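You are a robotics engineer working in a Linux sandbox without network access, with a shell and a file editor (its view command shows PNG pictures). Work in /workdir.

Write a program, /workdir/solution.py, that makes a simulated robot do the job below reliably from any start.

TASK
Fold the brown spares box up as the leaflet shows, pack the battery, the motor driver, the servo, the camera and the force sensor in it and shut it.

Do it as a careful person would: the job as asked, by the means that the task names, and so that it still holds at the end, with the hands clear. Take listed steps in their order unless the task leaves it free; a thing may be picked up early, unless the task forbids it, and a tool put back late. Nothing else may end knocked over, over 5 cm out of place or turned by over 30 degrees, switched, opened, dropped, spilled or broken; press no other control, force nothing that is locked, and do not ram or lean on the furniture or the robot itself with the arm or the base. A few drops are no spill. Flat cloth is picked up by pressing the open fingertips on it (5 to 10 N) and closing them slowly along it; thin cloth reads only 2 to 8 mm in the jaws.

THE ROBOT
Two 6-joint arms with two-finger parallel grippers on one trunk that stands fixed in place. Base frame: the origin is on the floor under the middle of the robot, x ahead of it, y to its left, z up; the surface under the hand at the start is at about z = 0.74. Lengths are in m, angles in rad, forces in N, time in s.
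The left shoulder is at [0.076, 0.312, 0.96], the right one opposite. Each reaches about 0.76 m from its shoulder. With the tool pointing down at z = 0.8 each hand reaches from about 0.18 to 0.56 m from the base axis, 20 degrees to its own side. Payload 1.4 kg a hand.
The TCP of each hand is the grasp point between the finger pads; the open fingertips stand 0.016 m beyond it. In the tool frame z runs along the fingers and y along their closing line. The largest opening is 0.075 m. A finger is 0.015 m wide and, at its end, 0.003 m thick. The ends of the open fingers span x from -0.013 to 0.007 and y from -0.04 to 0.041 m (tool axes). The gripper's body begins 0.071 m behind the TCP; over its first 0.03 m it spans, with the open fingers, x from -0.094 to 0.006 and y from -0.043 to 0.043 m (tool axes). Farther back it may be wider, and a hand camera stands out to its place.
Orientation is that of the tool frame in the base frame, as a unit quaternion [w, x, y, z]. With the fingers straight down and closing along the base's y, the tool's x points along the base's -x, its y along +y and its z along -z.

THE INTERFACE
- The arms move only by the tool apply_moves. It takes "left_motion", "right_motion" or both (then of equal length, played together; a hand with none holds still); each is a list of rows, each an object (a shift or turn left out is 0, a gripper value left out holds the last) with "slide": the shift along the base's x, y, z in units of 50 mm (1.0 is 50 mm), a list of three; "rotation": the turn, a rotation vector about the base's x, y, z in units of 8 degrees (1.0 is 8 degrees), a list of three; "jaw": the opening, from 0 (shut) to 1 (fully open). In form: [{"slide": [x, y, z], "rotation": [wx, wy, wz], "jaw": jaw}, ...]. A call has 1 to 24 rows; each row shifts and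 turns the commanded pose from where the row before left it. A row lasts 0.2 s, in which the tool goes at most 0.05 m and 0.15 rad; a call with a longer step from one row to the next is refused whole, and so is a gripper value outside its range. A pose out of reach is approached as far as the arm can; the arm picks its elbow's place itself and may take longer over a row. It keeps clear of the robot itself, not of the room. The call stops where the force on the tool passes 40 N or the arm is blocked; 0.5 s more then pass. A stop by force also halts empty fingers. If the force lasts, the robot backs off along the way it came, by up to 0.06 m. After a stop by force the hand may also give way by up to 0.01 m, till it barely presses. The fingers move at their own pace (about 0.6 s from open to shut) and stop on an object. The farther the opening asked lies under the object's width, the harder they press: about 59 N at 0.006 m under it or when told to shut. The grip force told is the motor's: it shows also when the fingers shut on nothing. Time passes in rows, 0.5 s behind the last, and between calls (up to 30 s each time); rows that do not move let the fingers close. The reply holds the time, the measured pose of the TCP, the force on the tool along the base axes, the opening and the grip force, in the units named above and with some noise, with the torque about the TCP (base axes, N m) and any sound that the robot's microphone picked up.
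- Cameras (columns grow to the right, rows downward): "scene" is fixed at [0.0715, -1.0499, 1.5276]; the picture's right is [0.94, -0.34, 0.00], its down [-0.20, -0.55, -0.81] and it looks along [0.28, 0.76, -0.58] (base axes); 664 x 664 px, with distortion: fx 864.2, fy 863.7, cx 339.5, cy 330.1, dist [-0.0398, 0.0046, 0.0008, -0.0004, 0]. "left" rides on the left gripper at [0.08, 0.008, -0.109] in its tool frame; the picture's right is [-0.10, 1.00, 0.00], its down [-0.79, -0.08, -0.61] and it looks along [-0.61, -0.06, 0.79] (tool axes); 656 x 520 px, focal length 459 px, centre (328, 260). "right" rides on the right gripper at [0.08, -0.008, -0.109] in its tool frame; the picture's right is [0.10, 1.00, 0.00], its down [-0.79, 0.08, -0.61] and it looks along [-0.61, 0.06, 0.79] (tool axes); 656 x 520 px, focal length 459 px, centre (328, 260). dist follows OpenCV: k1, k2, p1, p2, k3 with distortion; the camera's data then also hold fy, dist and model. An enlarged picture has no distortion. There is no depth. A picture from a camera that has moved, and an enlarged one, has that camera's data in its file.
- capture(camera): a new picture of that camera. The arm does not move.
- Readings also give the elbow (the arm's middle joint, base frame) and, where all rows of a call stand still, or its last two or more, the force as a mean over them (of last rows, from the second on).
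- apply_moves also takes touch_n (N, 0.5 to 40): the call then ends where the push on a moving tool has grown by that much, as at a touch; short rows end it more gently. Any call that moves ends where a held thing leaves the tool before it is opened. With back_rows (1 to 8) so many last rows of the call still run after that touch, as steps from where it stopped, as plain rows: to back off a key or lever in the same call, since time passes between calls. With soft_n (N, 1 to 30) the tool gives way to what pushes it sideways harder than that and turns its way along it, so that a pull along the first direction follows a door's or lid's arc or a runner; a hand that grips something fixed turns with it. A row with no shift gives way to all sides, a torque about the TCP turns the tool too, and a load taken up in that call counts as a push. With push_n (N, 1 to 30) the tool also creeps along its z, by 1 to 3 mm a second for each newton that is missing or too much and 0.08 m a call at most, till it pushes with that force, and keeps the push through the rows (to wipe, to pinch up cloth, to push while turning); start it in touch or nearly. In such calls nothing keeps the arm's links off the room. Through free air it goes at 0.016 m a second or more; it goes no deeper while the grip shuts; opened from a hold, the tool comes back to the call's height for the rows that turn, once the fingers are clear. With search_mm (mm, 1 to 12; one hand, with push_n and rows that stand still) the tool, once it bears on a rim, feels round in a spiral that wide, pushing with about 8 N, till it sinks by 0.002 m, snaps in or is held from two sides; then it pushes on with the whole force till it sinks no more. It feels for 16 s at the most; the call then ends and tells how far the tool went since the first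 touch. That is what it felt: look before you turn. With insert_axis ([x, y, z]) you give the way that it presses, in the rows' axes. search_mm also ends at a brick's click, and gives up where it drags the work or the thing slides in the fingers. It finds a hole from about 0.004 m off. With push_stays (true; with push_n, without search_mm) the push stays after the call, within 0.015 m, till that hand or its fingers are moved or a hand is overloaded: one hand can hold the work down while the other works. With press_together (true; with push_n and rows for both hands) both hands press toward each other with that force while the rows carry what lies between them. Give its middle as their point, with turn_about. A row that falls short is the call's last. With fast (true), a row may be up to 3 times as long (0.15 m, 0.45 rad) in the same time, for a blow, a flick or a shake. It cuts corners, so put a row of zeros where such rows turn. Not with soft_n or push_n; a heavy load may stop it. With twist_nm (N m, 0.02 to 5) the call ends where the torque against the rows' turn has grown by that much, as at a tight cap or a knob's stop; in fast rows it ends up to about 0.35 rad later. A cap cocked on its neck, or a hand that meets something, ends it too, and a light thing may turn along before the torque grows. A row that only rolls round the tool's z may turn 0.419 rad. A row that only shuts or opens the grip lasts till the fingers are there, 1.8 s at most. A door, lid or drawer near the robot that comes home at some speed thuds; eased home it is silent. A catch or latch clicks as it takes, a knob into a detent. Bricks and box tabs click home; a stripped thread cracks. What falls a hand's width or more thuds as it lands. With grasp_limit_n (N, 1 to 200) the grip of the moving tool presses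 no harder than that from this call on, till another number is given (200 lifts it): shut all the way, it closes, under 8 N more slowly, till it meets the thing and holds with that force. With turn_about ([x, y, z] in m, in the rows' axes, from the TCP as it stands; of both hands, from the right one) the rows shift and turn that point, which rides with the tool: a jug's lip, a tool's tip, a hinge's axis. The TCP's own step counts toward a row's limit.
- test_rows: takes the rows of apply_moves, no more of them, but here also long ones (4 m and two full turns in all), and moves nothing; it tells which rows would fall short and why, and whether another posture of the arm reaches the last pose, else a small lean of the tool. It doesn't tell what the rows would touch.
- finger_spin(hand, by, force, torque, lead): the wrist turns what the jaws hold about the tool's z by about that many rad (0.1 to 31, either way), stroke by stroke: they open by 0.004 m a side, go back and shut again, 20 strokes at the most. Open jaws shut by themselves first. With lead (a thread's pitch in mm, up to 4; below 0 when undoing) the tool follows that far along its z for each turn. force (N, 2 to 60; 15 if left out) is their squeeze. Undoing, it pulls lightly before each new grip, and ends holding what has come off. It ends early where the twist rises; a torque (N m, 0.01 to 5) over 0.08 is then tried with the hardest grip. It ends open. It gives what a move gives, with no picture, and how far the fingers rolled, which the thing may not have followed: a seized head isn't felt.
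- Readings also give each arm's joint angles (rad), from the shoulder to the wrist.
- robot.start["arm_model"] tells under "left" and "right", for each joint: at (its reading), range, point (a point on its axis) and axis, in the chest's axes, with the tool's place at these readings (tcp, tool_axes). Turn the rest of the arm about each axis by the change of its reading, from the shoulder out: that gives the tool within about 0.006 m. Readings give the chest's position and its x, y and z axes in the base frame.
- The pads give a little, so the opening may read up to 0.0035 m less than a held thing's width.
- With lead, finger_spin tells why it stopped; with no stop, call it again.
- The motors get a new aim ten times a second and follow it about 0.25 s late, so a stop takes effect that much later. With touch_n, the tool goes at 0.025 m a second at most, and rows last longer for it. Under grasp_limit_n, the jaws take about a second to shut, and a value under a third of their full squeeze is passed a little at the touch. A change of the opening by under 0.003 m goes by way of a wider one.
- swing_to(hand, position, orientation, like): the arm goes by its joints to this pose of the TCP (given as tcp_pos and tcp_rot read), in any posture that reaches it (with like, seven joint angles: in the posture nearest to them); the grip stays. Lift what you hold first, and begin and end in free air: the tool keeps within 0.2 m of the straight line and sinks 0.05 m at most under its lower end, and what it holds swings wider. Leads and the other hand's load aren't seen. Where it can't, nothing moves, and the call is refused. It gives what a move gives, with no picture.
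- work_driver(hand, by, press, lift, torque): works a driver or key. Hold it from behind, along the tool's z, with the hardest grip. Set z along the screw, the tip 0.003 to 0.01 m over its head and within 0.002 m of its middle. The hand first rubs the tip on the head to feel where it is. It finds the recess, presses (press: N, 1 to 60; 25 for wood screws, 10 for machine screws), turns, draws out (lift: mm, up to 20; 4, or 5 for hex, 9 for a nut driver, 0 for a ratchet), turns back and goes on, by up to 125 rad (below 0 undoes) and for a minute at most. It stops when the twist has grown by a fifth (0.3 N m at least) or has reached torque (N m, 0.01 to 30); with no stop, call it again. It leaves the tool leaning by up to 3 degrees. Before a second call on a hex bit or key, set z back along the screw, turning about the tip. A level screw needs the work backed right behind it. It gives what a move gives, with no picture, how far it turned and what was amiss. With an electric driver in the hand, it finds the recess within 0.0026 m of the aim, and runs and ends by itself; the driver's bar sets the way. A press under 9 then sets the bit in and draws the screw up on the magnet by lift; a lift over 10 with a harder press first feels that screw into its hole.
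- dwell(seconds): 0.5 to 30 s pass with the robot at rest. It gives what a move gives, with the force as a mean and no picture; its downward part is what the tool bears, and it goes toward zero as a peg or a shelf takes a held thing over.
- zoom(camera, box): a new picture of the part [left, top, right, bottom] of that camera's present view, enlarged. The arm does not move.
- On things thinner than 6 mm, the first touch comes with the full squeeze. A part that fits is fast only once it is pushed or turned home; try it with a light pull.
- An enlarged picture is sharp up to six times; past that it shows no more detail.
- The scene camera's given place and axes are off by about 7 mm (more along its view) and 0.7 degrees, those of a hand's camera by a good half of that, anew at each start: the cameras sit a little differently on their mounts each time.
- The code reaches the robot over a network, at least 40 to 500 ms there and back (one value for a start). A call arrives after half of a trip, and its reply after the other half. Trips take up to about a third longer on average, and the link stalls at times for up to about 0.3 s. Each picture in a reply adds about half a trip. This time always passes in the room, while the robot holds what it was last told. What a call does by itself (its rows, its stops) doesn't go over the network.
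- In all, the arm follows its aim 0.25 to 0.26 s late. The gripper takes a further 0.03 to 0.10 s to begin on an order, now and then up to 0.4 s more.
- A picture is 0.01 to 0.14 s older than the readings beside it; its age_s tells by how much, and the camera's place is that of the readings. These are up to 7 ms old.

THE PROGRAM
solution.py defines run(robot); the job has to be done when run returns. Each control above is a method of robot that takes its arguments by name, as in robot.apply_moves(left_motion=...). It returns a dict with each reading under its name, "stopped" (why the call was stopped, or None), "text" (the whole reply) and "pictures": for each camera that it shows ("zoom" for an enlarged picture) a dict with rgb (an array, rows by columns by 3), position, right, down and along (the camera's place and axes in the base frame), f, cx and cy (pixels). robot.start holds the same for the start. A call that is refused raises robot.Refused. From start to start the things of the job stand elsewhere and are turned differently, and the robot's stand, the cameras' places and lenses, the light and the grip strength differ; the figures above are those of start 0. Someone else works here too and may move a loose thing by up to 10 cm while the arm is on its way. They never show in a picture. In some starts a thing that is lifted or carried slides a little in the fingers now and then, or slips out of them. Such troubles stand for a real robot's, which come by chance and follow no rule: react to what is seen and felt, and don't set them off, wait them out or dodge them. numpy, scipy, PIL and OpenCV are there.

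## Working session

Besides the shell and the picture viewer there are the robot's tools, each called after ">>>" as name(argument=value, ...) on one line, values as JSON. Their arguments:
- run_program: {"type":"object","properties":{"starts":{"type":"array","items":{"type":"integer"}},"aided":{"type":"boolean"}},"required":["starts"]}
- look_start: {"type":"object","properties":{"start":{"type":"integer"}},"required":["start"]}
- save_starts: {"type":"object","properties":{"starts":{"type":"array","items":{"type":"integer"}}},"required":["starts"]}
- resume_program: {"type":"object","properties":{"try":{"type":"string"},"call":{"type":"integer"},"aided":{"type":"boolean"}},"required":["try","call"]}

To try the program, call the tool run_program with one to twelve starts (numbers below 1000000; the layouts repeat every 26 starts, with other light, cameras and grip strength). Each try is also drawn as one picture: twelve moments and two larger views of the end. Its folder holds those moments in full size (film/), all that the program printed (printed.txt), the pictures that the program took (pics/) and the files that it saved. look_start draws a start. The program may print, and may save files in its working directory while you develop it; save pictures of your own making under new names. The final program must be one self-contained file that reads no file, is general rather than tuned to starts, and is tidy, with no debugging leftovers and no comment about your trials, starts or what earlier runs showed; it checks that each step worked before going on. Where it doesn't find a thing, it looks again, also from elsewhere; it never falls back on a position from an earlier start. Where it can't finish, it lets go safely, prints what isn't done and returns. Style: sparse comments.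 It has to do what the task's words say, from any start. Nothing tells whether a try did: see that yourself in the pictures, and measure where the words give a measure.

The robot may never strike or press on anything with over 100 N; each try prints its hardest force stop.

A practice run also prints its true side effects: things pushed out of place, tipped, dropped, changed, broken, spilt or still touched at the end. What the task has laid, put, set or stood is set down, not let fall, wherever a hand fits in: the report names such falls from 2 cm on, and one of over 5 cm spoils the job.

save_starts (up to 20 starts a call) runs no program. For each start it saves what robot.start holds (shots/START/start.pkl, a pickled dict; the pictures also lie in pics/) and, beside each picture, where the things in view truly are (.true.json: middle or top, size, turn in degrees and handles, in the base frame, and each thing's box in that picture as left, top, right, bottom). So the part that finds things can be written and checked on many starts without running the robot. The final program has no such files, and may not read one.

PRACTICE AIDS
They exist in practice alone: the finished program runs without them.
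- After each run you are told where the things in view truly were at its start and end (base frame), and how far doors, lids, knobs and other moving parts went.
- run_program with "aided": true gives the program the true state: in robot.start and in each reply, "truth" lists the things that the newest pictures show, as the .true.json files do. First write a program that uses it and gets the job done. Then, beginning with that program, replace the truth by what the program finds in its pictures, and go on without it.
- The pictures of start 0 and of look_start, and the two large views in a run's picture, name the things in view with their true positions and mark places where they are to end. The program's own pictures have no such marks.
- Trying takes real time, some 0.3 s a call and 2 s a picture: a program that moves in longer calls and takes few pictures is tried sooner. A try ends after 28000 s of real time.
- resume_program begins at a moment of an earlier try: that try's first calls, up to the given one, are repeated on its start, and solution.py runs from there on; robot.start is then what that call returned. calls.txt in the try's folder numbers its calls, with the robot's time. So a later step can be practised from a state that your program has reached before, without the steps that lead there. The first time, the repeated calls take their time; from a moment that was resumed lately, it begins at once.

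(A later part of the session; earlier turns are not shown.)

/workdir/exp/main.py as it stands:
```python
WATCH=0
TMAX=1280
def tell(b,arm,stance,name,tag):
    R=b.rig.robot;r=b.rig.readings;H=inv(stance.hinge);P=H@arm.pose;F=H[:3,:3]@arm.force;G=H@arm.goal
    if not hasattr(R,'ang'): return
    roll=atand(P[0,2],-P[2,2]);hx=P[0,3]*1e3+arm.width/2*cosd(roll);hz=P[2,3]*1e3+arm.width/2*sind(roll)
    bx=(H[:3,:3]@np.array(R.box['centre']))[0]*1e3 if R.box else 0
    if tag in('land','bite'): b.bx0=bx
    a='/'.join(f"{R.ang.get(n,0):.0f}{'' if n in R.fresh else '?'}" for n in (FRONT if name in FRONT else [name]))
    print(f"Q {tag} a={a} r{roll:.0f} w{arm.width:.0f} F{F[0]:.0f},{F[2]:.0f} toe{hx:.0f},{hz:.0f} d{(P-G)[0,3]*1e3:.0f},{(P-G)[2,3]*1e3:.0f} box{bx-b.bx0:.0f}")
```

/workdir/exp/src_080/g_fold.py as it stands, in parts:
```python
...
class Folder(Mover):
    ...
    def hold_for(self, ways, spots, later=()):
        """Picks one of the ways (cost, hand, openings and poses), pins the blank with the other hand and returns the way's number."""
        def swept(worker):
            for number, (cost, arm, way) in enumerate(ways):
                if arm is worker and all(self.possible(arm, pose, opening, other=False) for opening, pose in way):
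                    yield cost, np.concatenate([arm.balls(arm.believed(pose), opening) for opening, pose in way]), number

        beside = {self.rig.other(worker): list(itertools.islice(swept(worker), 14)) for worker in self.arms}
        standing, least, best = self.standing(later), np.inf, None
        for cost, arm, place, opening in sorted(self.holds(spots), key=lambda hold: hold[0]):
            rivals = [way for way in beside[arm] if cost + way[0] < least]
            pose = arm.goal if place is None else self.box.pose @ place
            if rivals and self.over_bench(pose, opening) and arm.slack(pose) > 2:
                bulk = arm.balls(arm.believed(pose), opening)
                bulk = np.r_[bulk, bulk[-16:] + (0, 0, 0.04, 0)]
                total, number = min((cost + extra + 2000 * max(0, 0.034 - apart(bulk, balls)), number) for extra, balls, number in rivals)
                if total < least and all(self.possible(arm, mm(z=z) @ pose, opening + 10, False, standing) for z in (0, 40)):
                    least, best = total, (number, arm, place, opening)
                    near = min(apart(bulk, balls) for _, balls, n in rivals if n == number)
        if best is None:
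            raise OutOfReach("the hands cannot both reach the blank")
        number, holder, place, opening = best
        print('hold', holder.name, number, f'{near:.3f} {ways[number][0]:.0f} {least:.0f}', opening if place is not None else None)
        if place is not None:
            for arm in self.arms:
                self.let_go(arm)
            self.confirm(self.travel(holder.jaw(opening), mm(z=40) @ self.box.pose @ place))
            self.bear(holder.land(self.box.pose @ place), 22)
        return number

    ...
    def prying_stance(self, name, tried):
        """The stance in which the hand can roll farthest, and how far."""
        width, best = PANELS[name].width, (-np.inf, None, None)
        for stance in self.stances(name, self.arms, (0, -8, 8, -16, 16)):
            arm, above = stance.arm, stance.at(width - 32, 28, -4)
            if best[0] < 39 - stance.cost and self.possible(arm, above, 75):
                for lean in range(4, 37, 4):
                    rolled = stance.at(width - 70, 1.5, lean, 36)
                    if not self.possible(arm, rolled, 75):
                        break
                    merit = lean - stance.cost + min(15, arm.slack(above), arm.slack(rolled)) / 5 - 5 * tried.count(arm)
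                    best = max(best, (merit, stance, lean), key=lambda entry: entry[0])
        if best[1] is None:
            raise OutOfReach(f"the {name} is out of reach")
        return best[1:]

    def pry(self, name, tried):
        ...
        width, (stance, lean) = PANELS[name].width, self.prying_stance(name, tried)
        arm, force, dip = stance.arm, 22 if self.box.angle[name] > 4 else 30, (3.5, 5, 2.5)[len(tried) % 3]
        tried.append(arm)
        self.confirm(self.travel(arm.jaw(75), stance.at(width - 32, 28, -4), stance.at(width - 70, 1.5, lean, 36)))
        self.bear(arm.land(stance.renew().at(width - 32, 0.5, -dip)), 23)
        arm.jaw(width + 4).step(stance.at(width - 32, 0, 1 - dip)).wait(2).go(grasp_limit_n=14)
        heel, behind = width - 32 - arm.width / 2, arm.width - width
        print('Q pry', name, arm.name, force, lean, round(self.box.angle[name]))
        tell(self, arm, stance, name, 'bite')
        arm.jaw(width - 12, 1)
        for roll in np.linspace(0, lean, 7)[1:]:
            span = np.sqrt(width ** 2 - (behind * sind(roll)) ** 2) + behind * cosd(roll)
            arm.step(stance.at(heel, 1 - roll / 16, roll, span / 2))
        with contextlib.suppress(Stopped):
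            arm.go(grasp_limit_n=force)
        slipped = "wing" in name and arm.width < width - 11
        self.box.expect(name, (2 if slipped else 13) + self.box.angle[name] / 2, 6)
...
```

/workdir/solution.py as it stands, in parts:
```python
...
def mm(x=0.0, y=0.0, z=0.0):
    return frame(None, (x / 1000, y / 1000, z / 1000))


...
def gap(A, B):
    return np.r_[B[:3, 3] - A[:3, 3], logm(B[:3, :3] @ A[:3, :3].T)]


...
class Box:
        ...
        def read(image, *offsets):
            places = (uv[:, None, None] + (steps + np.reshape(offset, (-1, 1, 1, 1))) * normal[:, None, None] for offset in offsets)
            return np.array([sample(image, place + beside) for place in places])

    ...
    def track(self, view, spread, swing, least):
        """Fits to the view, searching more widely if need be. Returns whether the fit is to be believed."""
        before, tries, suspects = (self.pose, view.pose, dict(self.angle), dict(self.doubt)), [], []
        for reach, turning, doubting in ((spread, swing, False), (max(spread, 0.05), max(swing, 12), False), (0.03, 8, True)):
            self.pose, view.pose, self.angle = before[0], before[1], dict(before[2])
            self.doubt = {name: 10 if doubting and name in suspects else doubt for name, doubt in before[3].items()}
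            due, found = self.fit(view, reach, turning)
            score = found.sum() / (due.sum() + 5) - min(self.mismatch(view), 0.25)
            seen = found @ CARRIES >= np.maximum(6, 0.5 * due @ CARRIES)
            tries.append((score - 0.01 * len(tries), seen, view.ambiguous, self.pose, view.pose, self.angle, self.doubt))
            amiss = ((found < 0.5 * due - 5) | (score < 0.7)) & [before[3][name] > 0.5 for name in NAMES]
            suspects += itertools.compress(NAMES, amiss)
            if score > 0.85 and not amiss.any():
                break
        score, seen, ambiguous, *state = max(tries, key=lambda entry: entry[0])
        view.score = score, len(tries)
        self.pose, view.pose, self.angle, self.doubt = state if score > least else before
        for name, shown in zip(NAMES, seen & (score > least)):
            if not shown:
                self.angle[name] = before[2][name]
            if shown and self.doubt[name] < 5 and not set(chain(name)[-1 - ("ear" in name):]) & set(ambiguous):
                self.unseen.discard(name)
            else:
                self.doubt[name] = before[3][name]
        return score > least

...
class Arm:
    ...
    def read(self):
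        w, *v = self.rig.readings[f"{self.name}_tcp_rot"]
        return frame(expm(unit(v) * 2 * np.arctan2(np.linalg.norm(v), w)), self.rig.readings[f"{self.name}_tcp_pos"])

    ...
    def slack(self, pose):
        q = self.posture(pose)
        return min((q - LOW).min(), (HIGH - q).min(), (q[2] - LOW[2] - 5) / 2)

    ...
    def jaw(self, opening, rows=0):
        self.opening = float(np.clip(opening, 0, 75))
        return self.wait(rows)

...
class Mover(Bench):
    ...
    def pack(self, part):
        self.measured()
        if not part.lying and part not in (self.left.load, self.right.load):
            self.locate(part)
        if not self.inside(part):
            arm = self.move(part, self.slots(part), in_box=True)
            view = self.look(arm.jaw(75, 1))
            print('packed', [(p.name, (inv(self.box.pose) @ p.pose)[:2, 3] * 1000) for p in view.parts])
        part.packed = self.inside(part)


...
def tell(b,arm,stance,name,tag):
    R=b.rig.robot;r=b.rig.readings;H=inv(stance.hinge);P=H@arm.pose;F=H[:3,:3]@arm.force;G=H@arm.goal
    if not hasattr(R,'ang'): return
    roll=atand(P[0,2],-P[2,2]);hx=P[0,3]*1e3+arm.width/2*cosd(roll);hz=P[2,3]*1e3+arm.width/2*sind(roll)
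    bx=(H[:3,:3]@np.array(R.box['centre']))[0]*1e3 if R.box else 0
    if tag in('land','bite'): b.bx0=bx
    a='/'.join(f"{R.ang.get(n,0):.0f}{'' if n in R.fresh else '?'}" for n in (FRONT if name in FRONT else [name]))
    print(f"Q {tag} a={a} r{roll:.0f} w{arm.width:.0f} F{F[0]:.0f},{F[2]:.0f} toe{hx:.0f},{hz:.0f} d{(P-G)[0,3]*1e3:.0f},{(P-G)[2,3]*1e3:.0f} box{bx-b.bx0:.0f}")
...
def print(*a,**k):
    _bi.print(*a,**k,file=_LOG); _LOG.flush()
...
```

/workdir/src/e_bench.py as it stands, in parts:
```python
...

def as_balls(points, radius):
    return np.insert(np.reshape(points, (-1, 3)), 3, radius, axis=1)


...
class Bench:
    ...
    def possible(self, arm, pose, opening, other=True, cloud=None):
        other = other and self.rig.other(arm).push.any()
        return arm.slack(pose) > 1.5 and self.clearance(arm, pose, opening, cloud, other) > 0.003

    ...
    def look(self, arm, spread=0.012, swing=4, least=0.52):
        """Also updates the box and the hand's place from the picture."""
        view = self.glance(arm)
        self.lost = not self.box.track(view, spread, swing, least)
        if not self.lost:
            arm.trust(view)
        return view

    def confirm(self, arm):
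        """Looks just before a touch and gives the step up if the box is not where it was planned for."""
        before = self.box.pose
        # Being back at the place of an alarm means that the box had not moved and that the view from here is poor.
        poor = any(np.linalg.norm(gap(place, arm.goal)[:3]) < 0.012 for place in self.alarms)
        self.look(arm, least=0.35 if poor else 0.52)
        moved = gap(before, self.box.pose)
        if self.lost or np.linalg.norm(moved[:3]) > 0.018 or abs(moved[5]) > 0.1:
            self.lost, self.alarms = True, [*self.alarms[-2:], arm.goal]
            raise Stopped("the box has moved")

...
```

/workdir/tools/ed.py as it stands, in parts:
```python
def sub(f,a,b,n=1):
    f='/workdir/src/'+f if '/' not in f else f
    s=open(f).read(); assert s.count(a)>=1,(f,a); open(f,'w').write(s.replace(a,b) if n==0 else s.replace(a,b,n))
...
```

View /workdir/v/b1.png

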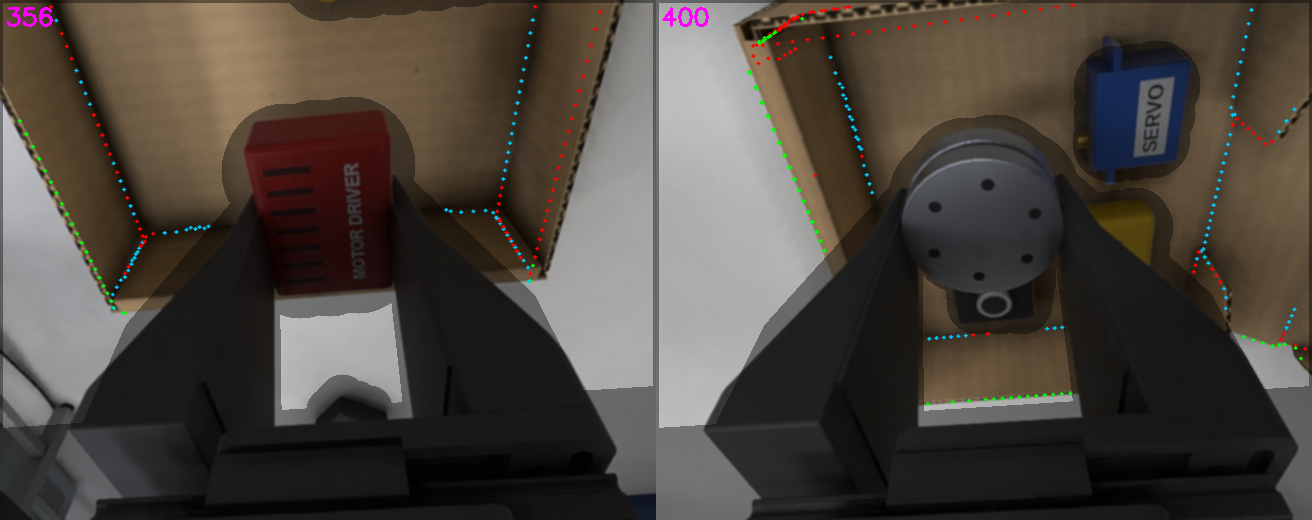

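```bash
cd /workdir && ./py - <<'E'
import sys;sys.path.insert(0,'tools')
from ed import *
sub('e_bench.py','''        moved = gap(before, self.box.pose)
        if self.lost or np''','''        moved, self.lost = gap(before, self.box.pose), self.lost and not poor
        if self.lost or np''')
sub('g_fold.py','''            if best[0] < 39 - stance.cost and self.possible(arm, above, 75):''','''            if best[0] < 39 - stance.cost and self.possible(arm, above, 75) and arm.slack(mm(z=-30) @ above) > 1:''')
sub('e_bench.py','''def as_balls''','''def as_balls''')
E
cat > tools/tidy.py <<'E'
import glob,re,sys
parts=[open(f).read().strip('\n') for f in sorted(glob.glob('/workdir/src/[a-y]_*.py'))]
out=[]
for l in '\n\n\n'.join(parts).split('\n'):
    s=l.strip()
    if s.startswith(("print('","tell(self","near = min(","view.score =")): continue
    l=l.replace(' as e:',':').replace('view = self.look(arm.jaw(75, 1))','self.look(arm.jaw(75, 1))')
    out.append(l)
t=re.sub(r'\n{4,}','\n\n\n','\n'.join(out))+'\n'
compile(t,'solution.py','exec')
open(sys.argv[1] if len(sys.argv)>1 else '/workdir/solution.py','w').write(t)
E
python3 tools/tidy.py /tmp/tidy.py; wc /tmp/tidy.py; grep -n "print\|tell\|'" /tmp/tidy.py | grep -v '"""\|#' | cut -c1-160; ./py -m pyflakes /tmp/tidy.py 2>&1 | head; awk 'length>140' /tmp/tidy.py | wc -l; (time ./py tools/dry2.py all 0 3 5 8 2>&1 | tail -12) 2>&1 | cut -c1-200
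```

```text
  2180  13852 112246 /tmp/tidy.py
1300:                raise Stopped("the blank's edges are not to be seen")
1819:        raise Stopped("the jaws catch the inner wall's edge")
1833:                raise Stopped("the jaws catch the inner wall's edge")
2124:        self.insist("the inner wall's tabs would not go home", lambda: self.box.locked, self.fold_front)
2175:        print("The box is folded, packed and shut.")
2177:        print(f"Stopped, as {trouble}. Not done: {', '.join(name for name, _ in steps)}.")
python3.13: No module named pyflakes
9
  route right lack 0 clear -84 cpu 0.1 [-40.  35.  77.]
  route right lack 1 clear 8 cpu 0.3 [-40.  35.  77.]
packed []
pick camera right [ 512. -279.] -151.0 {'turned': 90, 'span': np.float64(42.0), 'pitch': -22, 'sway': 0, 'opening': np.float64(66.0)}
packed []
pick force sensor left [540. 386.] 90.0 {'turned': 165, 'span': 44, 'pitch': 0, 'sway': 0, 'opening': 68}
  route left lack 0 clear -13 cpu 0.6 [150.  70.  72.]
packed []
[[35.0, 36.0, 180], [2.0, -28.0, 90], [-40.0, 35.0, 180], [50.0, -27.0, -90], [-48.0, -26.0, 180]]
  route left lack 1 clear 29 cpu 0.5 [-14. 287. 100.]
shut? 0 []
sim 558 115 73 cpu 47 plan 0.3

real	2m49.046s
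user	2m44.313s
sys	0m4.813s
```

```bash
cd /workdir && sed -i 's/^TMAX=.*/TMAX=1600/' exp/main.py && ./mk main && rm -rf exp/src_081 && cp -r src exp/src_081; df -h /workdir | tail -1
```

```text
/dev/vda        252G  5.8G   76G   8% /
```

>>> run_program(starts=[39,40,45,46,57,52,53,54,55,30,32,35], aided=true)

```text
start 39: the program ran to its end; ended at 1089 s after 450 calls; force stops 0; side effects: none; picture: runs/081_start39/film.png
truly, at the start (base frame, m): brown spares box middle [0.413, -0.14, 0.741], turned 3.0 degrees; battery middle [0.288, 0.355, 0.749], turned -170.0 degrees; brown spares box inside top [0.413, -0.139, 0.743], turned 3.0 degrees; motor driver middle [0.644, 0.354, 0.749], turned 126.0 degrees; servo middle [0.541, -0.391, 0.75], turned -67.0 degrees; camera middle [0.256, -0.259, 0.75], turned -63.0 degrees; brown spares box left side middle [0.297, -0.147, 0.741], turned to 0.0 degrees (shut 90.0, open 0.0); brown spares box left back ear middle [0.291, -0.037, 0.741], turned to 0.0 degrees (shut 90.0, open 0.0); brown spares box back wall middle [0.407, -0.03, 0.741], turned to -0.0 degrees (shut 90.0, open 0.0); brown spares box left front ear middle [0.304, -0.259, 0.741], turned to -0.0 degrees (shut 90.0, open 0.0); brown spares box left lid wing middle [0.295, 0.073, 0.741], turned to 0.0 degrees (shut 90.0, open 0.0); brown spares box front wall middle [0.419, -0.251, 0.741], turned to -0.0 degrees (shut 90.0, open 0.0); brown spares box lid middle [0.401, 0.076, 0.741], turned to 0.0 degrees (shut 90.0, open 0.0); brown spares box wall top middle [0.421, -0.278, 0.741], turned to -0.0 degrees (shut 90.0, open 0.0); brown spares box right side middle [0.528, -0.134, 0.741], turned to 0.0 degrees (shut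 90.0, open 0.0); brown spares box right back ear middle [0.522, -0.024, 0.741], turned to 0.0 degrees (shut 90.0, open 0.0)
truly, at the end (base frame, m): brown spares box middle [0.367, -0.025, 0.741], turned 3.0 degrees; battery middle [0.398, 0.014, 0.752], turned -177.0 degrees; brown spares box inside top [0.367, -0.023, 0.743], turned 3.0 degrees; motor driver middle [0.375, -0.05, 0.752], turned 94.0 degrees; servo middle [0.336, 0.003, 0.753], turned 3.0 degrees; camera middle [0.418, -0.049, 0.753], turned -177.0 degrees; force sensor middle [0.322, -0.054, 0.752], turned -21.0 degrees; brown spares box wall top middle [0.372, -0.109, 0.79], turned to 79.8 degrees (shut 90.0, open 0.0); brown spares box left front ear middle [0.309, -0.112, 0.766], turned to 89.6 degrees (shut 90.0, open 0.0); brown spares box front wall middle [0.372, -0.112, 0.766], turned to 89.5 degrees (shut 90.0, open 0.0); brown spares box inner wall middle [0.372, -0.105, 0.767], turned to 99.3 degrees (shut 90.0, open 0.0); brown spares box lid flap middle [0.371, -0.1, 0.773], turned to 88.0 degrees (shut 90.0, open 0.0); brown spares box back wall middle [0.362, 0.062, 0.766], turned to 87.3 degrees (shut 90.0, open 0.0); brown spares box left back ear middle [0.297, 0.054, 0.766], turned to 89.6 degrees (shut 90.0, open 0.0); brown spares box left lid wing middle [0.283, -0.026, 0.773], turned to 99.9 degrees (shut 90.0, open 0.0); brown spares box left side middle [0.275, -0.03, 0.766], turned to 89.0 degrees (shut 90.0, open 0.0)
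truly, parts that move: brown spares box left side turns from 90 (shut) to 0 (open) degrees: 0 at the start, -0.1 to 138.9 on the way, 89 at the end; brown spares box left back ear turns from 90 (shut) to 0 (open) degrees: 0 at the start, -9 to 172 on the way, 89.6 at the end; brown spares box back wall turns from 90 (shut) to 0 (open) degrees: -0 at the start, -0.3 to 90.6 on the way, 87.3 at the end; brown spares box left front ear turns from 90 (shut) to 0 (open) degrees: -0 at the start, -9 to 144.4 on the way, 89.6 at the end; brown spares box left lid wing turns from 90 (shut) to 0 (open) degrees: 0 at the start, 0 to 172 on the way, 99.9 at the end; brown spares box front wall turns from 90 (shut) to 0 (open) degrees: -0 at the start, -0.4 to 91.1 on the way, 89.5 at the end; brown spares box lid turns from 90 (shut) to 0 (open) degrees: 0 at the start, -0.3 to 91.5 on the way, 91.5 at the end; brown spares box wall top turns from 90 (shut) to 0 (open) degrees: -0 at the start, -0.7 to 81.6 on the way, 79.8 at the end

start 40: the program ran to its end; ended at 947 s after 424 calls; force stops 1, the hardest at 40 N; side effects: none; picture: runs/081_start40/film.png
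truly, at the start (base frame, m): brown spares box middle [0.439, 0.014, 0.741], turned -2.0 degrees; battery middle [0.421, 0.41, 0.749], turned -134.0 degrees; brown spares box inside top [0.439, 0.015, 0.743], turned -2.0 degrees; motor driver middle [0.683, 0.3, 0.749], turned 123.0 degrees; servo middle [0.43, -0.288, 0.75], turned 95.0 degrees; camera middle [0.329, -0.22, 0.75], turned 164.0 degrees; force sensor middle [0.512, 0.43, 0.749], turned 26.0 degrees; brown spares box left front ear middle [0.32, -0.094, 0.741], turned to -0.0 degrees (shut 90.0, open 0.0); brown spares box left side middle [0.324, 0.018, 0.741], turned to 0.0 degrees (shut 90.0, open 0.0); brown spares box left back ear middle [0.328, 0.128, 0.741], turned to 0.0 degrees (shut 90.0, open 0.0); brown spares box left lid wing middle [0.342, 0.237, 0.741], turned to 0.0 degrees (shut 90.0, open 0.0); brown spares box front wall middle [0.435, -0.097, 0.741], turned to -0.0 degrees (shut 90.0, open 0.0); brown spares box wall top middle [0.434, -0.124, 0.741], turned to -0.0 degrees (shut 90.0, open 0.0); brown spares box inner wall middle [0.433, -0.151, 0.741], turned to 0.0 degrees (shut 90.0, open 0.0); brown spares box back wall middle [0.443, 0.124, 0.741], turned to -0.0 degrees (shut 90.0, open 0.0); brown spares box lid middle [0.447, 0.23, 0.741], turned to 0.0 degrees (shut 90.0, open 0.0)
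truly, at the end (base frame, m): brown spares box middle [0.387, -0.027, 0.741], turned 0.0 degrees; battery middle [0.418, 0.008, 0.752], turned 180.0 degrees; brown spares box inside top [0.387, -0.025, 0.743], turned 0.0 degrees; motor driver middle [0.394, -0.052, 0.752], turned 91.0 degrees; servo middle [0.347, 0.002, 0.753], turned -178.0 degrees; camera middle [0.439, -0.055, 0.753], turned -90.0 degrees; force sensor middle [0.338, -0.056, 0.752], turned 28.0 degrees; brown spares box wall top middle [0.387, -0.11, 0.79], turned to 76.1 degrees (shut 90.0, open 0.0); brown spares box left front ear middle [0.324, -0.11, 0.766], turned to 89.6 degrees (shut 90.0, open 0.0); brown spares box front wall middle [0.387, -0.113, 0.766], turned to 89.6 degrees (shut 90.0, open 0.0); brown spares box inner wall middle [0.387, -0.106, 0.768], turned to 102.8 degrees (shut 90.0, open 0.0); brown spares box lid flap middle [0.387, -0.102, 0.772], turned to 87.7 degrees (shut 90.0, open 0.0); brown spares box left back ear middle [0.322, 0.057, 0.766], turned to 89.6 degrees (shut 90.0, open 0.0); brown spares box back wall middle [0.387, 0.061, 0.766], turned to 87.4 degrees (shut 90.0, open 0.0); brown spares box right back ear middle [0.452, 0.057, 0.766], turned to 89.6 degrees (shut 90.0, open 0.0); brown spares box left side middle [0.295, -0.027, 0.766], turned to 89.1 degrees (shut 90.0, open 0.0)
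truly, parts that move: brown spares box left front ear turns from 90 (shut) to 0 (open) degrees: -0 at the start, -0.1 to 145.4 on the way, 89.6 at the end; brown spares box left side turns from 90 (shut) to 0 (open) degrees: 0 at the start, 0 to 127 on the way, 89.1 at the end; brown spares box left back ear turns from 90 (shut) to 0 (open) degrees: 0 at the start, 0 to 172 on the way, 89.6 at the end; brown spares box left lid wing turns from 90 (shut) to 0 (open) degrees: 0 at the start, 0 to 170.5 on the way, 98.4 at the end; brown spares box front wall turns from 90 (shut) to 0 (open) degrees: -0 at the start, -0.6 to 94.3 on the way, 89.6 at the end; brown spares box wall top turns from 90 (shut) to 0 (open) degrees: -0 at the start, -1.4 to 82.1 on the way, 76.1 at the end; brown spares box inner wall turns from 90 (shut) to 0 (open) degrees: 0 at the start, -0.1 to 120.9 on the way, 102.8 at the end; brown spares box back wall turns from 90 (shut) to 0 (open) degrees: -0 at the start, -0.4 to 90.6 on the way, 87.4 at the end

start 45: the program ran to its end; ended at 1039 s after 409 calls; force stops 0; side effects: none; picture: runs/081_start45/film.png
truly, at the start (base frame, m): brown spares box middle [0.439, -0.128, 0.741], turned -19.0 degrees; battery middle [0.635, 0.249, 0.749], turned 17.0 degrees; brown spares box inside top [0.439, -0.127, 0.743], turned -19.0 degrees; motor driver middle [0.297, 0.029, 0.749], turned -88.0 degrees; servo middle [0.285, -0.361, 0.75], turned -25.0 degrees; camera middle [0.365, -0.432, 0.75], turned 134.0 degrees; force sensor middle [0.284, 0.207, 0.749], turned 24.0 degrees; brown spares box left front ear middle [0.293, -0.197, 0.741], turned to -0.0 degrees (shut 90.0, open 0.0); brown spares box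 inner wall middle [0.385, -0.284, 0.741], turned to 0.0 degrees (shut 90.0, open 0.0); brown spares box wall top middle [0.394, -0.259, 0.741], turned to -0.0 degrees (shut 90.0, open 0.0); brown spares box front wall middle [0.403, -0.233, 0.741], turned to -0.0 degrees (shut 90.0, open 0.0); brown spares box left side middle [0.329, -0.091, 0.741], turned to 0.0 degrees (shut 90.0, open 0.0); brown spares box left back ear middle [0.365, 0.014, 0.741], turned to 0.0 degrees (shut 90.0, open 0.0); brown spares box right front ear middle [0.511, -0.272, 0.741], turned to -0.0 degrees (shut 90.0, open 0.0); brown spares box left lid wing middle [0.41, 0.114, 0.741], turned to 0.0 degrees (shut 90.0, open 0.0); brown spares box right side middle [0.548, -0.166, 0.741], turned to 0.0 degrees (shut 90.0, open 0.0)
truly, at the end (base frame, m): brown spares box middle [0.36, -0.003, 0.741], turned -3.0 degrees; battery middle [0.398, 0.031, 0.752], turned -3.0 degrees; brown spares box inside top [0.36, -0.001, 0.743], turned -3.0 degrees; motor driver middle [0.361, -0.027, 0.752], turned 88.0 degrees; servo middle [0.319, 0.037, 0.753], turned -2.0 degrees; camera middle [0.409, -0.033, 0.753], turned 88.0 degrees; force sensor middle [0.312, -0.028, 0.752], turned 96.0 degrees; brown spares box wall top middle [0.356, -0.086, 0.79], turned to 79.4 degrees (shut 90.0, open 0.0); brown spares box front wall middle [0.356, -0.089, 0.766], turned to 89.5 degrees (shut 90.0, open 0.0); brown spares box left front ear middle [0.293, -0.083, 0.766], turned to 89.6 degrees (shut 90.0, open 0.0); brown spares box left back ear middle [0.299, 0.083, 0.766], turned to 90.0 degrees (shut 90.0, open 0.0); brown spares box inner wall middle [0.356, -0.082, 0.767], turned to 99.6 degrees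 (shut 90.0, open 0.0); brown spares box lid flap middle [0.356, -0.078, 0.77], turned to 87.5 degrees (shut 90.0, open 0.0); brown spares box back wall middle [0.364, 0.085, 0.766], turned to 87.7 degrees (shut 90.0, open 0.0); brown spares box lid middle [0.36, 0.004, 0.79], turned to 92.2 degrees (shut 90.0, open 0.0); brown spares box left lid wing middle [0.276, 0.005, 0.771], turned to 99.6 degrees (shut 90.0, open 0.0)
truly, parts that move: brown spares box left front ear turns from 90 (shut) to 0 (open) degrees: -0 at the start, -12.7 to 149.2 on the way, 89.6 at the end; brown spares box inner wall turns from 90 (shut) to 0 (open) degrees: 0 at the start, -0.1 to 120.6 on the way, 99.6 at the end; brown spares box wall top turns from 90 (shut) to 0 (open) degrees: -0 at the start, -1.1 to 82.3 on the way, 79.4 at the end; brown spares box front wall turns from 90 (shut) to 0 (open) degrees: -0 at the start, -0.6 to 90.8 on the way, 89.5 at the end; brown spares box left side turns from 90 (shut) to 0 (open) degrees: 0 at the start, 0 to 140.6 on the way, 89.2 at the end; brown spares box left back ear turns from 90 (shut) to 0 (open) degrees: 0 at the start, -12.7 to 172 on the way, 90 at the end; brown spares box right front ear turns from 90 (shut) to 0 (open) degrees: -0 at the start, -20.5 to 148.3 on the way, 89.6 at the end; brown spares box left lid wing turns from 90 (shut) to 0 (open) degrees: 0 at the start, 0 to 171.7 on the way, 99.6 at the end

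start 46: the program ran to its end; ended at 1095 s after 471 calls; force stops 2, the hardest at 40 N; side effects: none; picture: runs/081_start46/film.png
truly, at the start (base frame, m): brown spares box middle [0.456, -0.011, 0.741], turned 8.0 degrees; battery middle [0.269, 0.323, 0.749], turned -176.0 degrees; brown spares box inside top [0.456, -0.009, 0.743], turned 8.0 degrees; motor driver middle [0.443, 0.396, 0.749], turned 84.0 degrees; servo middle [0.461, -0.289, 0.75], turned -29.0 degrees; camera middle [0.28, 0.029, 0.75], turned 176.0 degrees; force sensor middle [0.319, 0.475, 0.749], turned -61.0 degrees; brown spares box lid flap middle [0.413, 0.303, 0.741], turned to 0.0 degrees (shut 90.0, open 0.0); brown spares box left lid wing middle [0.321, 0.192, 0.741], turned to 0.0 degrees (shut 90.0, open 0.0); brown spares box lid middle [0.426, 0.203, 0.741], turned to 0.0 degrees (shut 90.0, open 0.0); brown spares box right lid wing middle [0.531, 0.221, 0.741], turned to 0.0 degrees (shut 90.0, open 0.0); brown spares box left front ear middle [0.357, -0.138, 0.741], turned to -0.0 degrees (shut 90.0, open 0.0); brown spares box inner wall middle [0.479, -0.175, 0.741], turned to 0.0 degrees (shut 90.0, open 0.0); brown spares box left back ear middle [0.327, 0.082, 0.741], turned to 0.0 degrees (shut 90.0, open 0.0); brown spares box back wall middle [0.441, 0.099, 0.741], turned to -0.0 degrees (shut 90.0, open 0.0); brown spares box wall top middle [0.475, -0.148, 0.741], turned to -0.0 degrees (shut 90.0, open 0.0)
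truly, at the end (base frame, m): brown spares box middle [0.392, -0.018, 0.741], turned -1.0 degrees; battery middle [0.53, 0.433, 0.749], turned -61.0 degrees; brown spares box inside top [0.392, -0.017, 0.743], turned -1.0 degrees; motor driver middle [0.429, 0.453, 0.749], turned 0.0 degrees; servo middle [0.461, -0.289, 0.75], turned -29.0 degrees; camera middle [0.573, 0.351, 0.75], turned 31.0 degrees; force sensor middle [0.319, 0.475, 0.749], turned -61.0 degrees; brown spares box lid flap middle [0.395, 0.223, 0.905], turned to 30.2 degrees (shut 90.0, open 0.0); brown spares box left lid wing middle [0.311, 0.155, 0.839], turned to 100.3 degrees (shut 90.0, open 0.0); brown spares box lid middle [0.394, 0.165, 0.824], turned to 22.1 degrees (shut 90.0, open 0.0); brown spares box right lid wing middle [0.478, 0.153, 0.839], turned to 100.1 degrees (shut 90.0, open 0.0); brown spares box wall top middle [0.392, -0.102, 0.791], turned to 73.2 degrees (shut 90.0, open 0.0); brown spares box front wall middle [0.392, -0.105, 0.766], turned to 89.7 degrees (shut 90.0, open 0.0); brown spares box inner wall middle [0.392, -0.098, 0.768], turned to 105.6 degrees (shut 90.0, open 0.0); brown spares box back wall middle [0.394, 0.09, 0.752], turned to 26.5 degrees (shut 90.0, open 0.0); brown spares box left back ear middle [0.328, 0.066, 0.766], turned to 88.6 degrees (shut 90.0, open 0.0)
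truly, parts that move: brown spares box lid flap turns from 90 (shut) to 0 (open) degrees: 0 at the start, -5.8 to 119.9 on the way, 30.2 at the end; brown spares box left lid wing turns from 90 (shut) to 0 (open) degrees: 0 at the start, 0 to 172 on the way, 100.3 at the end; brown spares box lid turns from 90 (shut) to 0 (open) degrees: 0 at the start, -0.3 to 71.4 on the way, 22.1 at the end; brown spares box right lid wing turns from 90 (shut) to 0 (open) degrees: 0 at the start, -0.2 to 172 on the way, 100.1 at the end; brown spares box left front ear turns from 90 (shut) to 0 (open) degrees: -0 at the start, -11.7 to 146.4 on the way, 89.6 at the end; brown spares box inner wall turns from 90 (shut) to 0 (open) degrees: 0 at the start, -0.1 to 120.7 on the way, 105.6 at the end; brown spares box left back ear turns from 90 (shut) to 0 (open) degrees: 0 at the start, -11.7 to 172.1 on the way, 88.6 at the end; brown spares box back wall turns from 90 (shut) to 0 (open) degrees: -0 at the start, -0.4 to 78.7 on the way, 26.5 at the end

start 57: the program ran to its end; ended at 902 s after 395 calls; force stops 1, the hardest at 40 N; side effects: none; picture: runs/081_start57/film.png
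truly, at the start (base frame, m): brown spares box middle [0.417, 0.04, 0.741], turned -167.0 degrees; battery middle [0.638, 0.213, 0.749], turned -47.0 degrees; brown spares box inside top [0.417, 0.038, 0.743], turned -167.0 degrees; motor driver middle [0.53, 0.43, 0.749], turned 95.0 degrees; servo middle [0.284, -0.336, 0.75], turned 121.0 degrees; camera middle [0.278, -0.207, 0.75], turned 38.0 degrees; force sensor middle [0.37, 0.374, 0.749], turned -64.0 degrees; brown spares box inner wall middle [0.38, 0.201, 0.741], turned to 0.0 degrees (shut 90.0, open 0.0); brown spares box wall top middle [0.386, 0.175, 0.741], turned to -0.0 degrees (shut 90.0, open 0.0); brown spares box front wall middle [0.392, 0.148, 0.741], turned to -0.0 degrees (shut 90.0, open 0.0); brown spares box right front ear middle [0.279, 0.124, 0.741], turned to -0.0 degrees (shut 90.0, open 0.0); brown spares box right back ear middle [0.328, -0.093, 0.741], turned to 0.0 degrees (shut 90.0, open 0.0); brown spares box right lid wing middle [0.362, -0.197, 0.741], turned to 0.0 degrees (shut 90.0, open 0.0); brown spares box right side middle [0.304, 0.014, 0.741], turned to 0.0 degrees (shut 90.0, open 0.0); brown spares box back wall middle [0.441, -0.068, 0.741], turned to -0.0 degrees (shut 90.0, open 0.0); brown spares box left front ear middle [0.504, 0.175, 0.741], turned to -0.0 degrees (shut 90.0, open 0.0)
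truly, at the end (base frame, m): brown spares box middle [0.361, 0.08, 0.741], turned -174.0 degrees; brown spares box wall top middle [0.352, 0.163, 0.79], turned to 79.9 degrees (shut 90.0, open 0.0); brown spares box front wall middle [0.352, 0.166, 0.766], turned to 89.5 degrees (shut 90.0, open 0.0); brown spares box inner wall middle [0.352, 0.159, 0.767], turned to 99.1 degrees (shut 90.0, open 0.0); brown spares box lid flap middle [0.353, 0.155, 0.771], turned to 87.3 degrees (shut 90.0, open 0.0); brown spares box lid middle [0.362, 0.073, 0.79], turned to 92.2 degrees (shut 90.0, open 0.0); brown spares box right lid wing middle [0.278, 0.067, 0.772], turned to 99.3 degrees (shut 90.0, open 0.0); brown spares box right side middle [0.27, 0.07, 0.766], turned to 89.1 degrees (shut 90.0, open 0.0); brown spares box left side middle [0.453, 0.09, 0.766], turned to 89.1 degrees (shut 90.0, open 0.0); brown spares box right back ear middle [0.306, -0.01, 0.766], turned to 89.6 degrees (shut 90.0, open 0.0); brown spares box back wall middle [0.371, -0.007, 0.766], turned to 87.4 degrees (shut 90.0, open 0.0)
truly, parts that move: brown spares box inner wall turns from 90 (shut) to 0 (open) degrees: 0 at the start, -0.1 to 122.5 on the way, 99.1 at the end; brown spares box wall top turns from 90 (shut) to 0 (open) degrees: -0 at the start, -0.8 to 82.6 on the way, 79.9 at the end; brown spares box front wall turns from 90 (shut) to 0 (open) degrees: -0 at the start, -0.4 to 91.2 on the way, 89.5 at the end; brown spares box right front ear turns from 90 (shut) to 0 (open) degrees: -0 at the start, -14.2 to 145.7 on the way, 89.6 at the end; brown spares box right back ear turns from 90 (shut) to 0 (open) degrees: 0 at the start, -14.1 to 172 on the way, 89.6 at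 the end; brown spares box right lid wing turns from 90 (shut) to 0 (open) degrees: 0 at the start, 0 to 172 on the way, 99.3 at the end; brown spares box right side turns from 90 (shut) to 0 (open) degrees: 0 at the start, 0 to 141.3 on the way, 89.1 at the end; brown spares box back wall turns from 90 (shut) to 0 (open) degrees: -0 at the start, -0.7 to 90.6 on the way, 87.4 at the end

start 52: the program ran to its end; ended at 898 s after 407 calls; force stops 0; side effects: none; picture: runs/081_start52/film.png
truly, at the start (base frame, m): brown spares box middle [0.412, -0.065, 0.741], turned 19.0 degrees; battery middle [0.443, 0.383, 0.749], turned -148.0 degrees; brown spares box inside top [0.411, -0.064, 0.743], turned 19.0 degrees; motor driver middle [0.536, 0.403, 0.749], turned 115.0 degrees; servo middle [0.472, -0.353, 0.75], turned 67.0 degrees; camera middle [0.286, -0.376, 0.75], turned 87.0 degrees; force sensor middle [0.426, 0.291, 0.749], turned -47.0 degrees; brown spares box lid flap middle [0.31, 0.235, 0.741], turned to 0.0 degrees (shut 90.0, open 0.0); brown spares box lid middle [0.343, 0.14, 0.741], turned to 0.0 degrees (shut 90.0, open 0.0); brown spares box right lid wing middle [0.442, 0.177, 0.741], turned to 0.0 degrees (shut 90.0, open 0.0); brown spares box left side middle [0.302, -0.102, 0.741], turned to 0.0 degrees (shut 90.0, open 0.0); brown spares box left lid wing middle [0.242, 0.109, 0.741], turned to 0.0 degrees (shut 90.0, open 0.0); brown spares box left front ear middle [0.338, -0.209, 0.741], turned to -0.0 degrees (shut 90.0, open 0.0); brown spares box back wall middle [0.376, 0.04, 0.741], turned to -0.0 degrees (shut 90.0, open 0.0); brown spares box left back ear middle [0.267, 0.002, 0.741], turned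 to 0.0 degrees (shut 90.0, open 0.0); brown spares box front wall middle [0.447, -0.17, 0.741], turned to -0.0 degrees (shut 90.0, open 0.0)
truly, at the end (base frame, m): brown spares box middle [0.377, -0.013, 0.741], turned 0.0 degrees; battery middle [0.407, 0.022, 0.752], turned 180.0 degrees; brown spares box inside top [0.377, -0.011, 0.743], turned 0.0 degrees; motor driver middle [0.378, -0.035, 0.752], turned -90.0 degrees; servo middle [0.336, 0.024, 0.753], turned 1.0 degrees; camera middle [0.426, -0.039, 0.753], turned -180.0 degrees; force sensor middle [0.328, -0.039, 0.752], turned -46.0 degrees; brown spares box wall top middle [0.377, -0.096, 0.79], turned to 76.4 degrees (shut 90.0, open 0.0); brown spares box left front ear middle [0.314, -0.096, 0.766], turned to 89.6 degrees (shut 90.0, open 0.0); brown spares box front wall middle [0.377, -0.1, 0.766], turned to 89.6 degrees (shut 90.0, open 0.0); brown spares box inner wall middle [0.377, -0.093, 0.767], turned to 102.5 degrees (shut 90.0, open 0.0); brown spares box lid flap middle [0.377, -0.088, 0.773], turned to 88.1 degrees (shut 90.0, open 0.0); brown spares box left back ear middle [0.312, 0.07, 0.766], turned to 89.7 degrees (shut 90.0, open 0.0); brown spares box back wall middle [0.376, 0.075, 0.766], turned to 87.4 degrees (shut 90.0, open 0.0); brown spares box right back ear middle [0.441, 0.071, 0.766], turned to 89.7 degrees (shut 90.0, open 0.0); brown spares box left lid wing middle [0.293, -0.01, 0.773], turned to 99.1 degrees (shut 90.0, open 0.0)
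truly, parts that move: brown spares box lid flap turns from 90 (shut) to 0 (open) degrees: 0 at the start, 0 to 122.7 on the way, 88.1 at the end; brown spares box lid turns from 90 (shut) to 0 (open) degrees: 0 at the start, -0.3 to 91.4 on the way, 91.4 at the end; brown spares box right lid wing turns from 90 (shut) to 0 (open) degrees: 0 at the start, 0 to 172 on the way, 96.6 at the end; brown spares box left side turns from 90 (shut) to 0 (open) degrees: 0 at the start, 0 to 140.6 on the way, 89.1 at the end; brown spares box left lid wing turns from 90 (shut) to 0 (open) degrees: 0 at the start, 0 to 172 on the way, 99.1 at the end; brown spares box left front ear turns from 90 (shut) to 0 (open) degrees: -0 at the start, -12.7 to 148 on the way, 89.6 at the end; brown spares box back wall turns from 90 (shut) to 0 (open) degrees: -0 at the start, -0.3 to 90.5 on the way, 87.4 at the end; brown spares box left back ear turns from 90 (shut) to 0 (open) degrees: 0 at the start, -12.7 to 172.1 on the way, 89.7 at the end

start 53: the program ran to its end; ended at 1149 s after 508 calls; force stops 0; side effects: none; picture: runs/081_start53/film.png
truly, at the start (base frame, m): brown spares box middle [0.545, 0.104, 0.741], turned 17.0 degrees; battery middle [0.515, 0.478, 0.749], turned -34.0 degrees; brown spares box inside top [0.545, 0.106, 0.743], turned 17.0 degrees; motor driver middle [0.658, 0.487, 0.749], turned -159.0 degrees; servo middle [0.411, -0.229, 0.75], turned -115.0 degrees; camera middle [0.488, -0.173, 0.75], turned -130.0 degrees; force sensor middle [0.635, 0.397, 0.749], turned 128.0 degrees; brown spares box left front ear middle [0.468, -0.038, 0.741], turned to -0.0 degrees (shut 90.0, open 0.0); brown spares box left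 side middle [0.435, 0.07, 0.741], turned to 0.0 degrees (shut 90.0, open 0.0); brown spares box lid flap middle [0.451, 0.407, 0.741], turned to 0.0 degrees (shut 90.0, open 0.0); brown spares box left back ear middle [0.402, 0.175, 0.741], turned to 0.0 degrees (shut 90.0, open 0.0); brown spares box left lid wing middle [0.379, 0.282, 0.741], turned to 0.0 degrees (shut 90.0, open 0.0); brown spares box front wall middle [0.578, -0.002, 0.741], turned to -0.0 degrees (shut 90.0, open 0.0); brown spares box wall top middle [0.586, -0.028, 0.741], turned to -0.0 degrees (shut 90.0, open 0.0); brown spares box inner wall middle [0.594, -0.054, 0.741], turned to 0.0 degrees (shut 90.0, open 0.0); brown spares box lid middle [0.481, 0.31, 0.741], turned to 0.0 degrees (shut 90.0, open 0.0)
truly, at the end (base frame, m): brown spares box middle [0.418, -0.004, 0.741], turned -1.0 degrees; battery middle [0.452, 0.033, 0.752], turned -1.0 degrees; brown spares box inside top [0.418, -0.002, 0.743], turned -1.0 degrees; motor driver middle [0.42, -0.034, 0.752], turned 88.0 degrees; servo middle [0.377, 0.03, 0.753], turned 179.0 degrees; camera middle [0.468, -0.031, 0.753], turned 179.0 degrees; force sensor middle [0.373, -0.029, 0.752], turned 127.0 degrees; brown spares box left front ear middle [0.354, -0.086, 0.766], turned to 89.6 degrees (shut 90.0, open 0.0); brown spares box left back ear middle [0.355, 0.081, 0.766], turned to 89.5 degrees (shut 90.0, open 0.0); brown spares box wall top middle [0.416, -0.087, 0.79], turned to 77.0 degrees (shut 90.0, open 0.0); brown spares box front wall middle [0.416, -0.09, 0.766], turned to 89.6 degrees (shut 90.0, open 0.0); brown spares box back wall middle [0.42, 0.084, 0.766], turned to 87.3 degrees (shut 90.0, open 0.0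); brown spares box lid flap middle [0.417, -0.079, 0.776], turned to 88.6 degrees (shut 90.0, open 0.0); brown spares box inner wall middle [0.416, -0.083, 0.767], turned to 101.9 degrees (shut 90.0, open 0.0); brown spares box right back ear middle [0.485, 0.079, 0.766], turned to 89.5 degrees (shut 90.0, open 0.0); brown spares box left lid wing middle [0.333, 0.002, 0.774], turned to 96.7 degrees (shut 90.0, open 0.0)
truly, parts that move: brown spares box left front ear turns from 90 (shut) to 0 (open) degrees: -0 at the start, -11.6 to 147.2 on the way, 89.6 at the end; brown spares box left side turns from 90 (shut) to 0 (open) degrees: 0 at the start, 0 to 140.1 on the way, 89 at the end; brown spares box lid flap turns from 90 (shut) to 0 (open) degrees: 0 at the start, 0 to 120.2 on the way, 88.6 at the end; brown spares box left back ear turns from 90 (shut) to 0 (open) degrees: 0 at the start, -11.5 to 172 on the way, 89.5 at the end; brown spares box left lid wing turns from 90 (shut) to 0 (open) degrees: 0 at the start, 0 to 168.1 on the way, 96.7 at the end; brown spares box front wall turns from 90 (shut) to 0 (open) degrees: -0 at the start, -0.3 to 91.5 on the way, 89.6 at the end; brown spares box wall top turns from 90 (shut) to 0 (open) degrees: -0 at the start, -0.6 to 80.5 on the way, 77 at the end; brown spares box inner wall turns from 90 (shut) to 0 (open) degrees: 0 at the start, 0 to 122.4 on the way, 101.9 at the end

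start 54: the program ran to its end; ended at 889 s after 410 calls; force stops 0; side effects: none; picture: runs/081_start54/film.png
truly, at the start (base frame, m): brown spares box middle [0.471, -0.113, 0.741], turned -18.0 degrees; battery middle [0.364, 0.109, 0.749], turned -49.0 degrees; brown spares box inside top [0.471, -0.112, 0.743], turned -18.0 degrees; motor driver middle [0.625, 0.242, 0.749], turned 14.0 degrees; servo middle [0.374, -0.364, 0.75], turned -76.0 degrees; camera middle [0.563, -0.426, 0.75], turned 99.0 degrees; force sensor middle [0.663, 0.368, 0.749], turned 91.0 degrees; brown spares box left front ear middle [0.326, -0.184, 0.741], turned to -0.0 degrees (shut 90.0, open 0.0); brown spares box front wall middle [0.436, -0.219, 0.741], turned to -0.0 degrees (shut 90.0, open 0.0); brown spares box left side middle [0.361, -0.077, 0.741], turned to 0.0 degrees (shut 90.0, open 0.0); brown spares box wall top middle [0.428, -0.245, 0.741], turned to -0.0 degrees (shut 90.0, open 0.0); brown spares box inner wall middle [0.419, -0.27, 0.741], turned to 0.0 degrees (shut 90.0, open 0.0); brown spares box left back ear middle [0.395, 0.027, 0.741], turned to 0.0 degrees (shut 90.0, open 0.0); brown spares box right front ear middle [0.546, -0.256, 0.741], turned to -0.0 degrees (shut 90.0, open 0.0); brown spares box back wall middle [0.505, -0.008, 0.741], turned to -0.0 degrees (shut 90.0, open 0.0); brown spares box right side middle [0.581, -0.149, 0.741], turned to 0.0 degrees (shut 90.0, open 0.0)
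truly, at the end (base frame, m): brown spares box middle [0.414, -0.014, 0.741], turned 2.0 degrees; battery middle [0.444, 0.023, 0.752], turned 3.0 degrees; brown spares box inside top [0.414, -0.012, 0.743], turned 2.0 degrees; motor driver middle [0.418, -0.046, 0.752], turned -88.0 degrees; servo middle [0.369, 0.022, 0.753], turned 3.0 degrees; camera middle [0.472, -0.038, 0.753], turned -178.0 degrees; force sensor middle [0.377, -0.042, 0.752], turned 95.0 degrees; brown spares box left front ear middle [0.355, -0.1, 0.766], turned to 89.6 degrees (shut 90.0, open 0.0); brown spares box wall top middle [0.418, -0.097, 0.79], turned to 77.8 degrees (shut 90.0, open 0.0); brown spares box front wall middle [0.418, -0.101, 0.766], turned to 89.5 degrees (shut 90.0, open 0.0); brown spares box inner wall middle [0.418, -0.094, 0.767], turned to 101.1 degrees (shut 90.0, open 0.0); brown spares box lid flap middle [0.417, -0.089, 0.772], turned to 87.8 degrees (shut 90.0, open 0.0); brown spares box left back ear middle [0.346, 0.067, 0.766], turned to 89.4 degrees (shut 90.0, open 0.0); brown spares box back wall middle [0.411, 0.074, 0.766], turned to 87.4 degrees (shut 90.0, open 0.0); brown spares box right back ear middle [0.476, 0.072, 0.766], turned to 89.4 degrees (shut 90.0, open 0.0); brown spares box left side middle [0.323, -0.018, 0.766], turned to 89.1 degrees (shut 90.0, open 0.0)
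truly, parts that move: brown spares box left front ear turns from 90 (shut) to 0 (open) degrees: -0 at the start, -1.7 to 143.2 on the way, 89.6 at the end; brown spares box front wall turns from 90 (shut) to 0 (open) degrees: -0 at the start, -0.3 to 91.9 on the way, 89.5 at the end; brown spares box left side turns from 90 (shut) to 0 (open) degrees: 0 at the start, 0 to 135.2 on the way, 89.1 at the end; brown spares box wall top turns from 90 (shut) to 0 (open) degrees: -0 at the start, -0.7 to 80.1 on the way, 77.8 at the end; brown spares box inner wall turns from 90 (shut) to 0 (open) degrees: 0 at the start, -0.1 to 124.8 on the way, 101.1 at the end; brown spares box left back ear turns from 90 (shut) to 0 (open) degrees: 0 at the start, -1.7 to 172 on the way, 89.4 at the end; brown spares box right front ear turns from 90 (shut) to 0 (open) degrees: -0 at the start, -27.9 to 146.7 on the way, 89.6 at the end; brown spares box back wall turns from 90 (shut) to 0 (open) degrees: -0 at the start, -0.5 to 90.6 on the way, 87.4 at the end

start 55: the program ran to its end; ended at 1063 s after 487 calls; force stops 1, the hardest at 40 N; side effects: none; picture: runs/081_start55/film.png
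truly, at the start (base frame, m): brown spares box middle [0.538, -0.122, 0.741], turned 37.0 degrees; battery middle [0.425, 0.28, 0.749], turned 21.0 degrees; brown spares box inside top [0.537, -0.12, 0.743], turned 37.0 degrees; motor driver middle [0.615, 0.308, 0.749], turned 154.0 degrees; servo middle [0.366, -0.368, 0.75], turned -116.0 degrees; camera middle [0.355, -0.26, 0.75], turned -77.0 degrees; force sensor middle [0.669, 0.179, 0.749], turned 52.0 degrees; brown spares box left back ear middle [0.38, -0.104, 0.741], turned to 0.0 degrees (shut 90.0, open 0.0); brown spares box left side middle [0.446, -0.192, 0.741], turned to 0.0 degrees (shut 90.0, open 0.0); brown spares box left lid wing middle [0.321, -0.011, 0.741], turned to 0.0 degrees (shut 90.0, open 0.0); brown spares box back wall middle [0.471, -0.033, 0.741], turned to -0.0 degrees (shut 90.0, open 0.0); brown spares box left front ear middle [0.514, -0.281, 0.741], turned to -0.0 degrees (shut 90.0, open 0.0); brown spares box lid middle [0.408, 0.051, 0.741], turned to 0.0 degrees (shut 90.0, open 0.0); brown spares box lid flap middle [0.347, 0.131, 0.741], turned to 0.0 degrees (shut 90.0, open 0.0); brown spares box front wall middle [0.605, -0.21, 0.741], turned to -0.0 degrees (shut 90.0, open 0.0); brown spares box wall top middle [0.622, -0.232, 0.741], turned to -0.0 degrees (shut 90.0, open 0.0)
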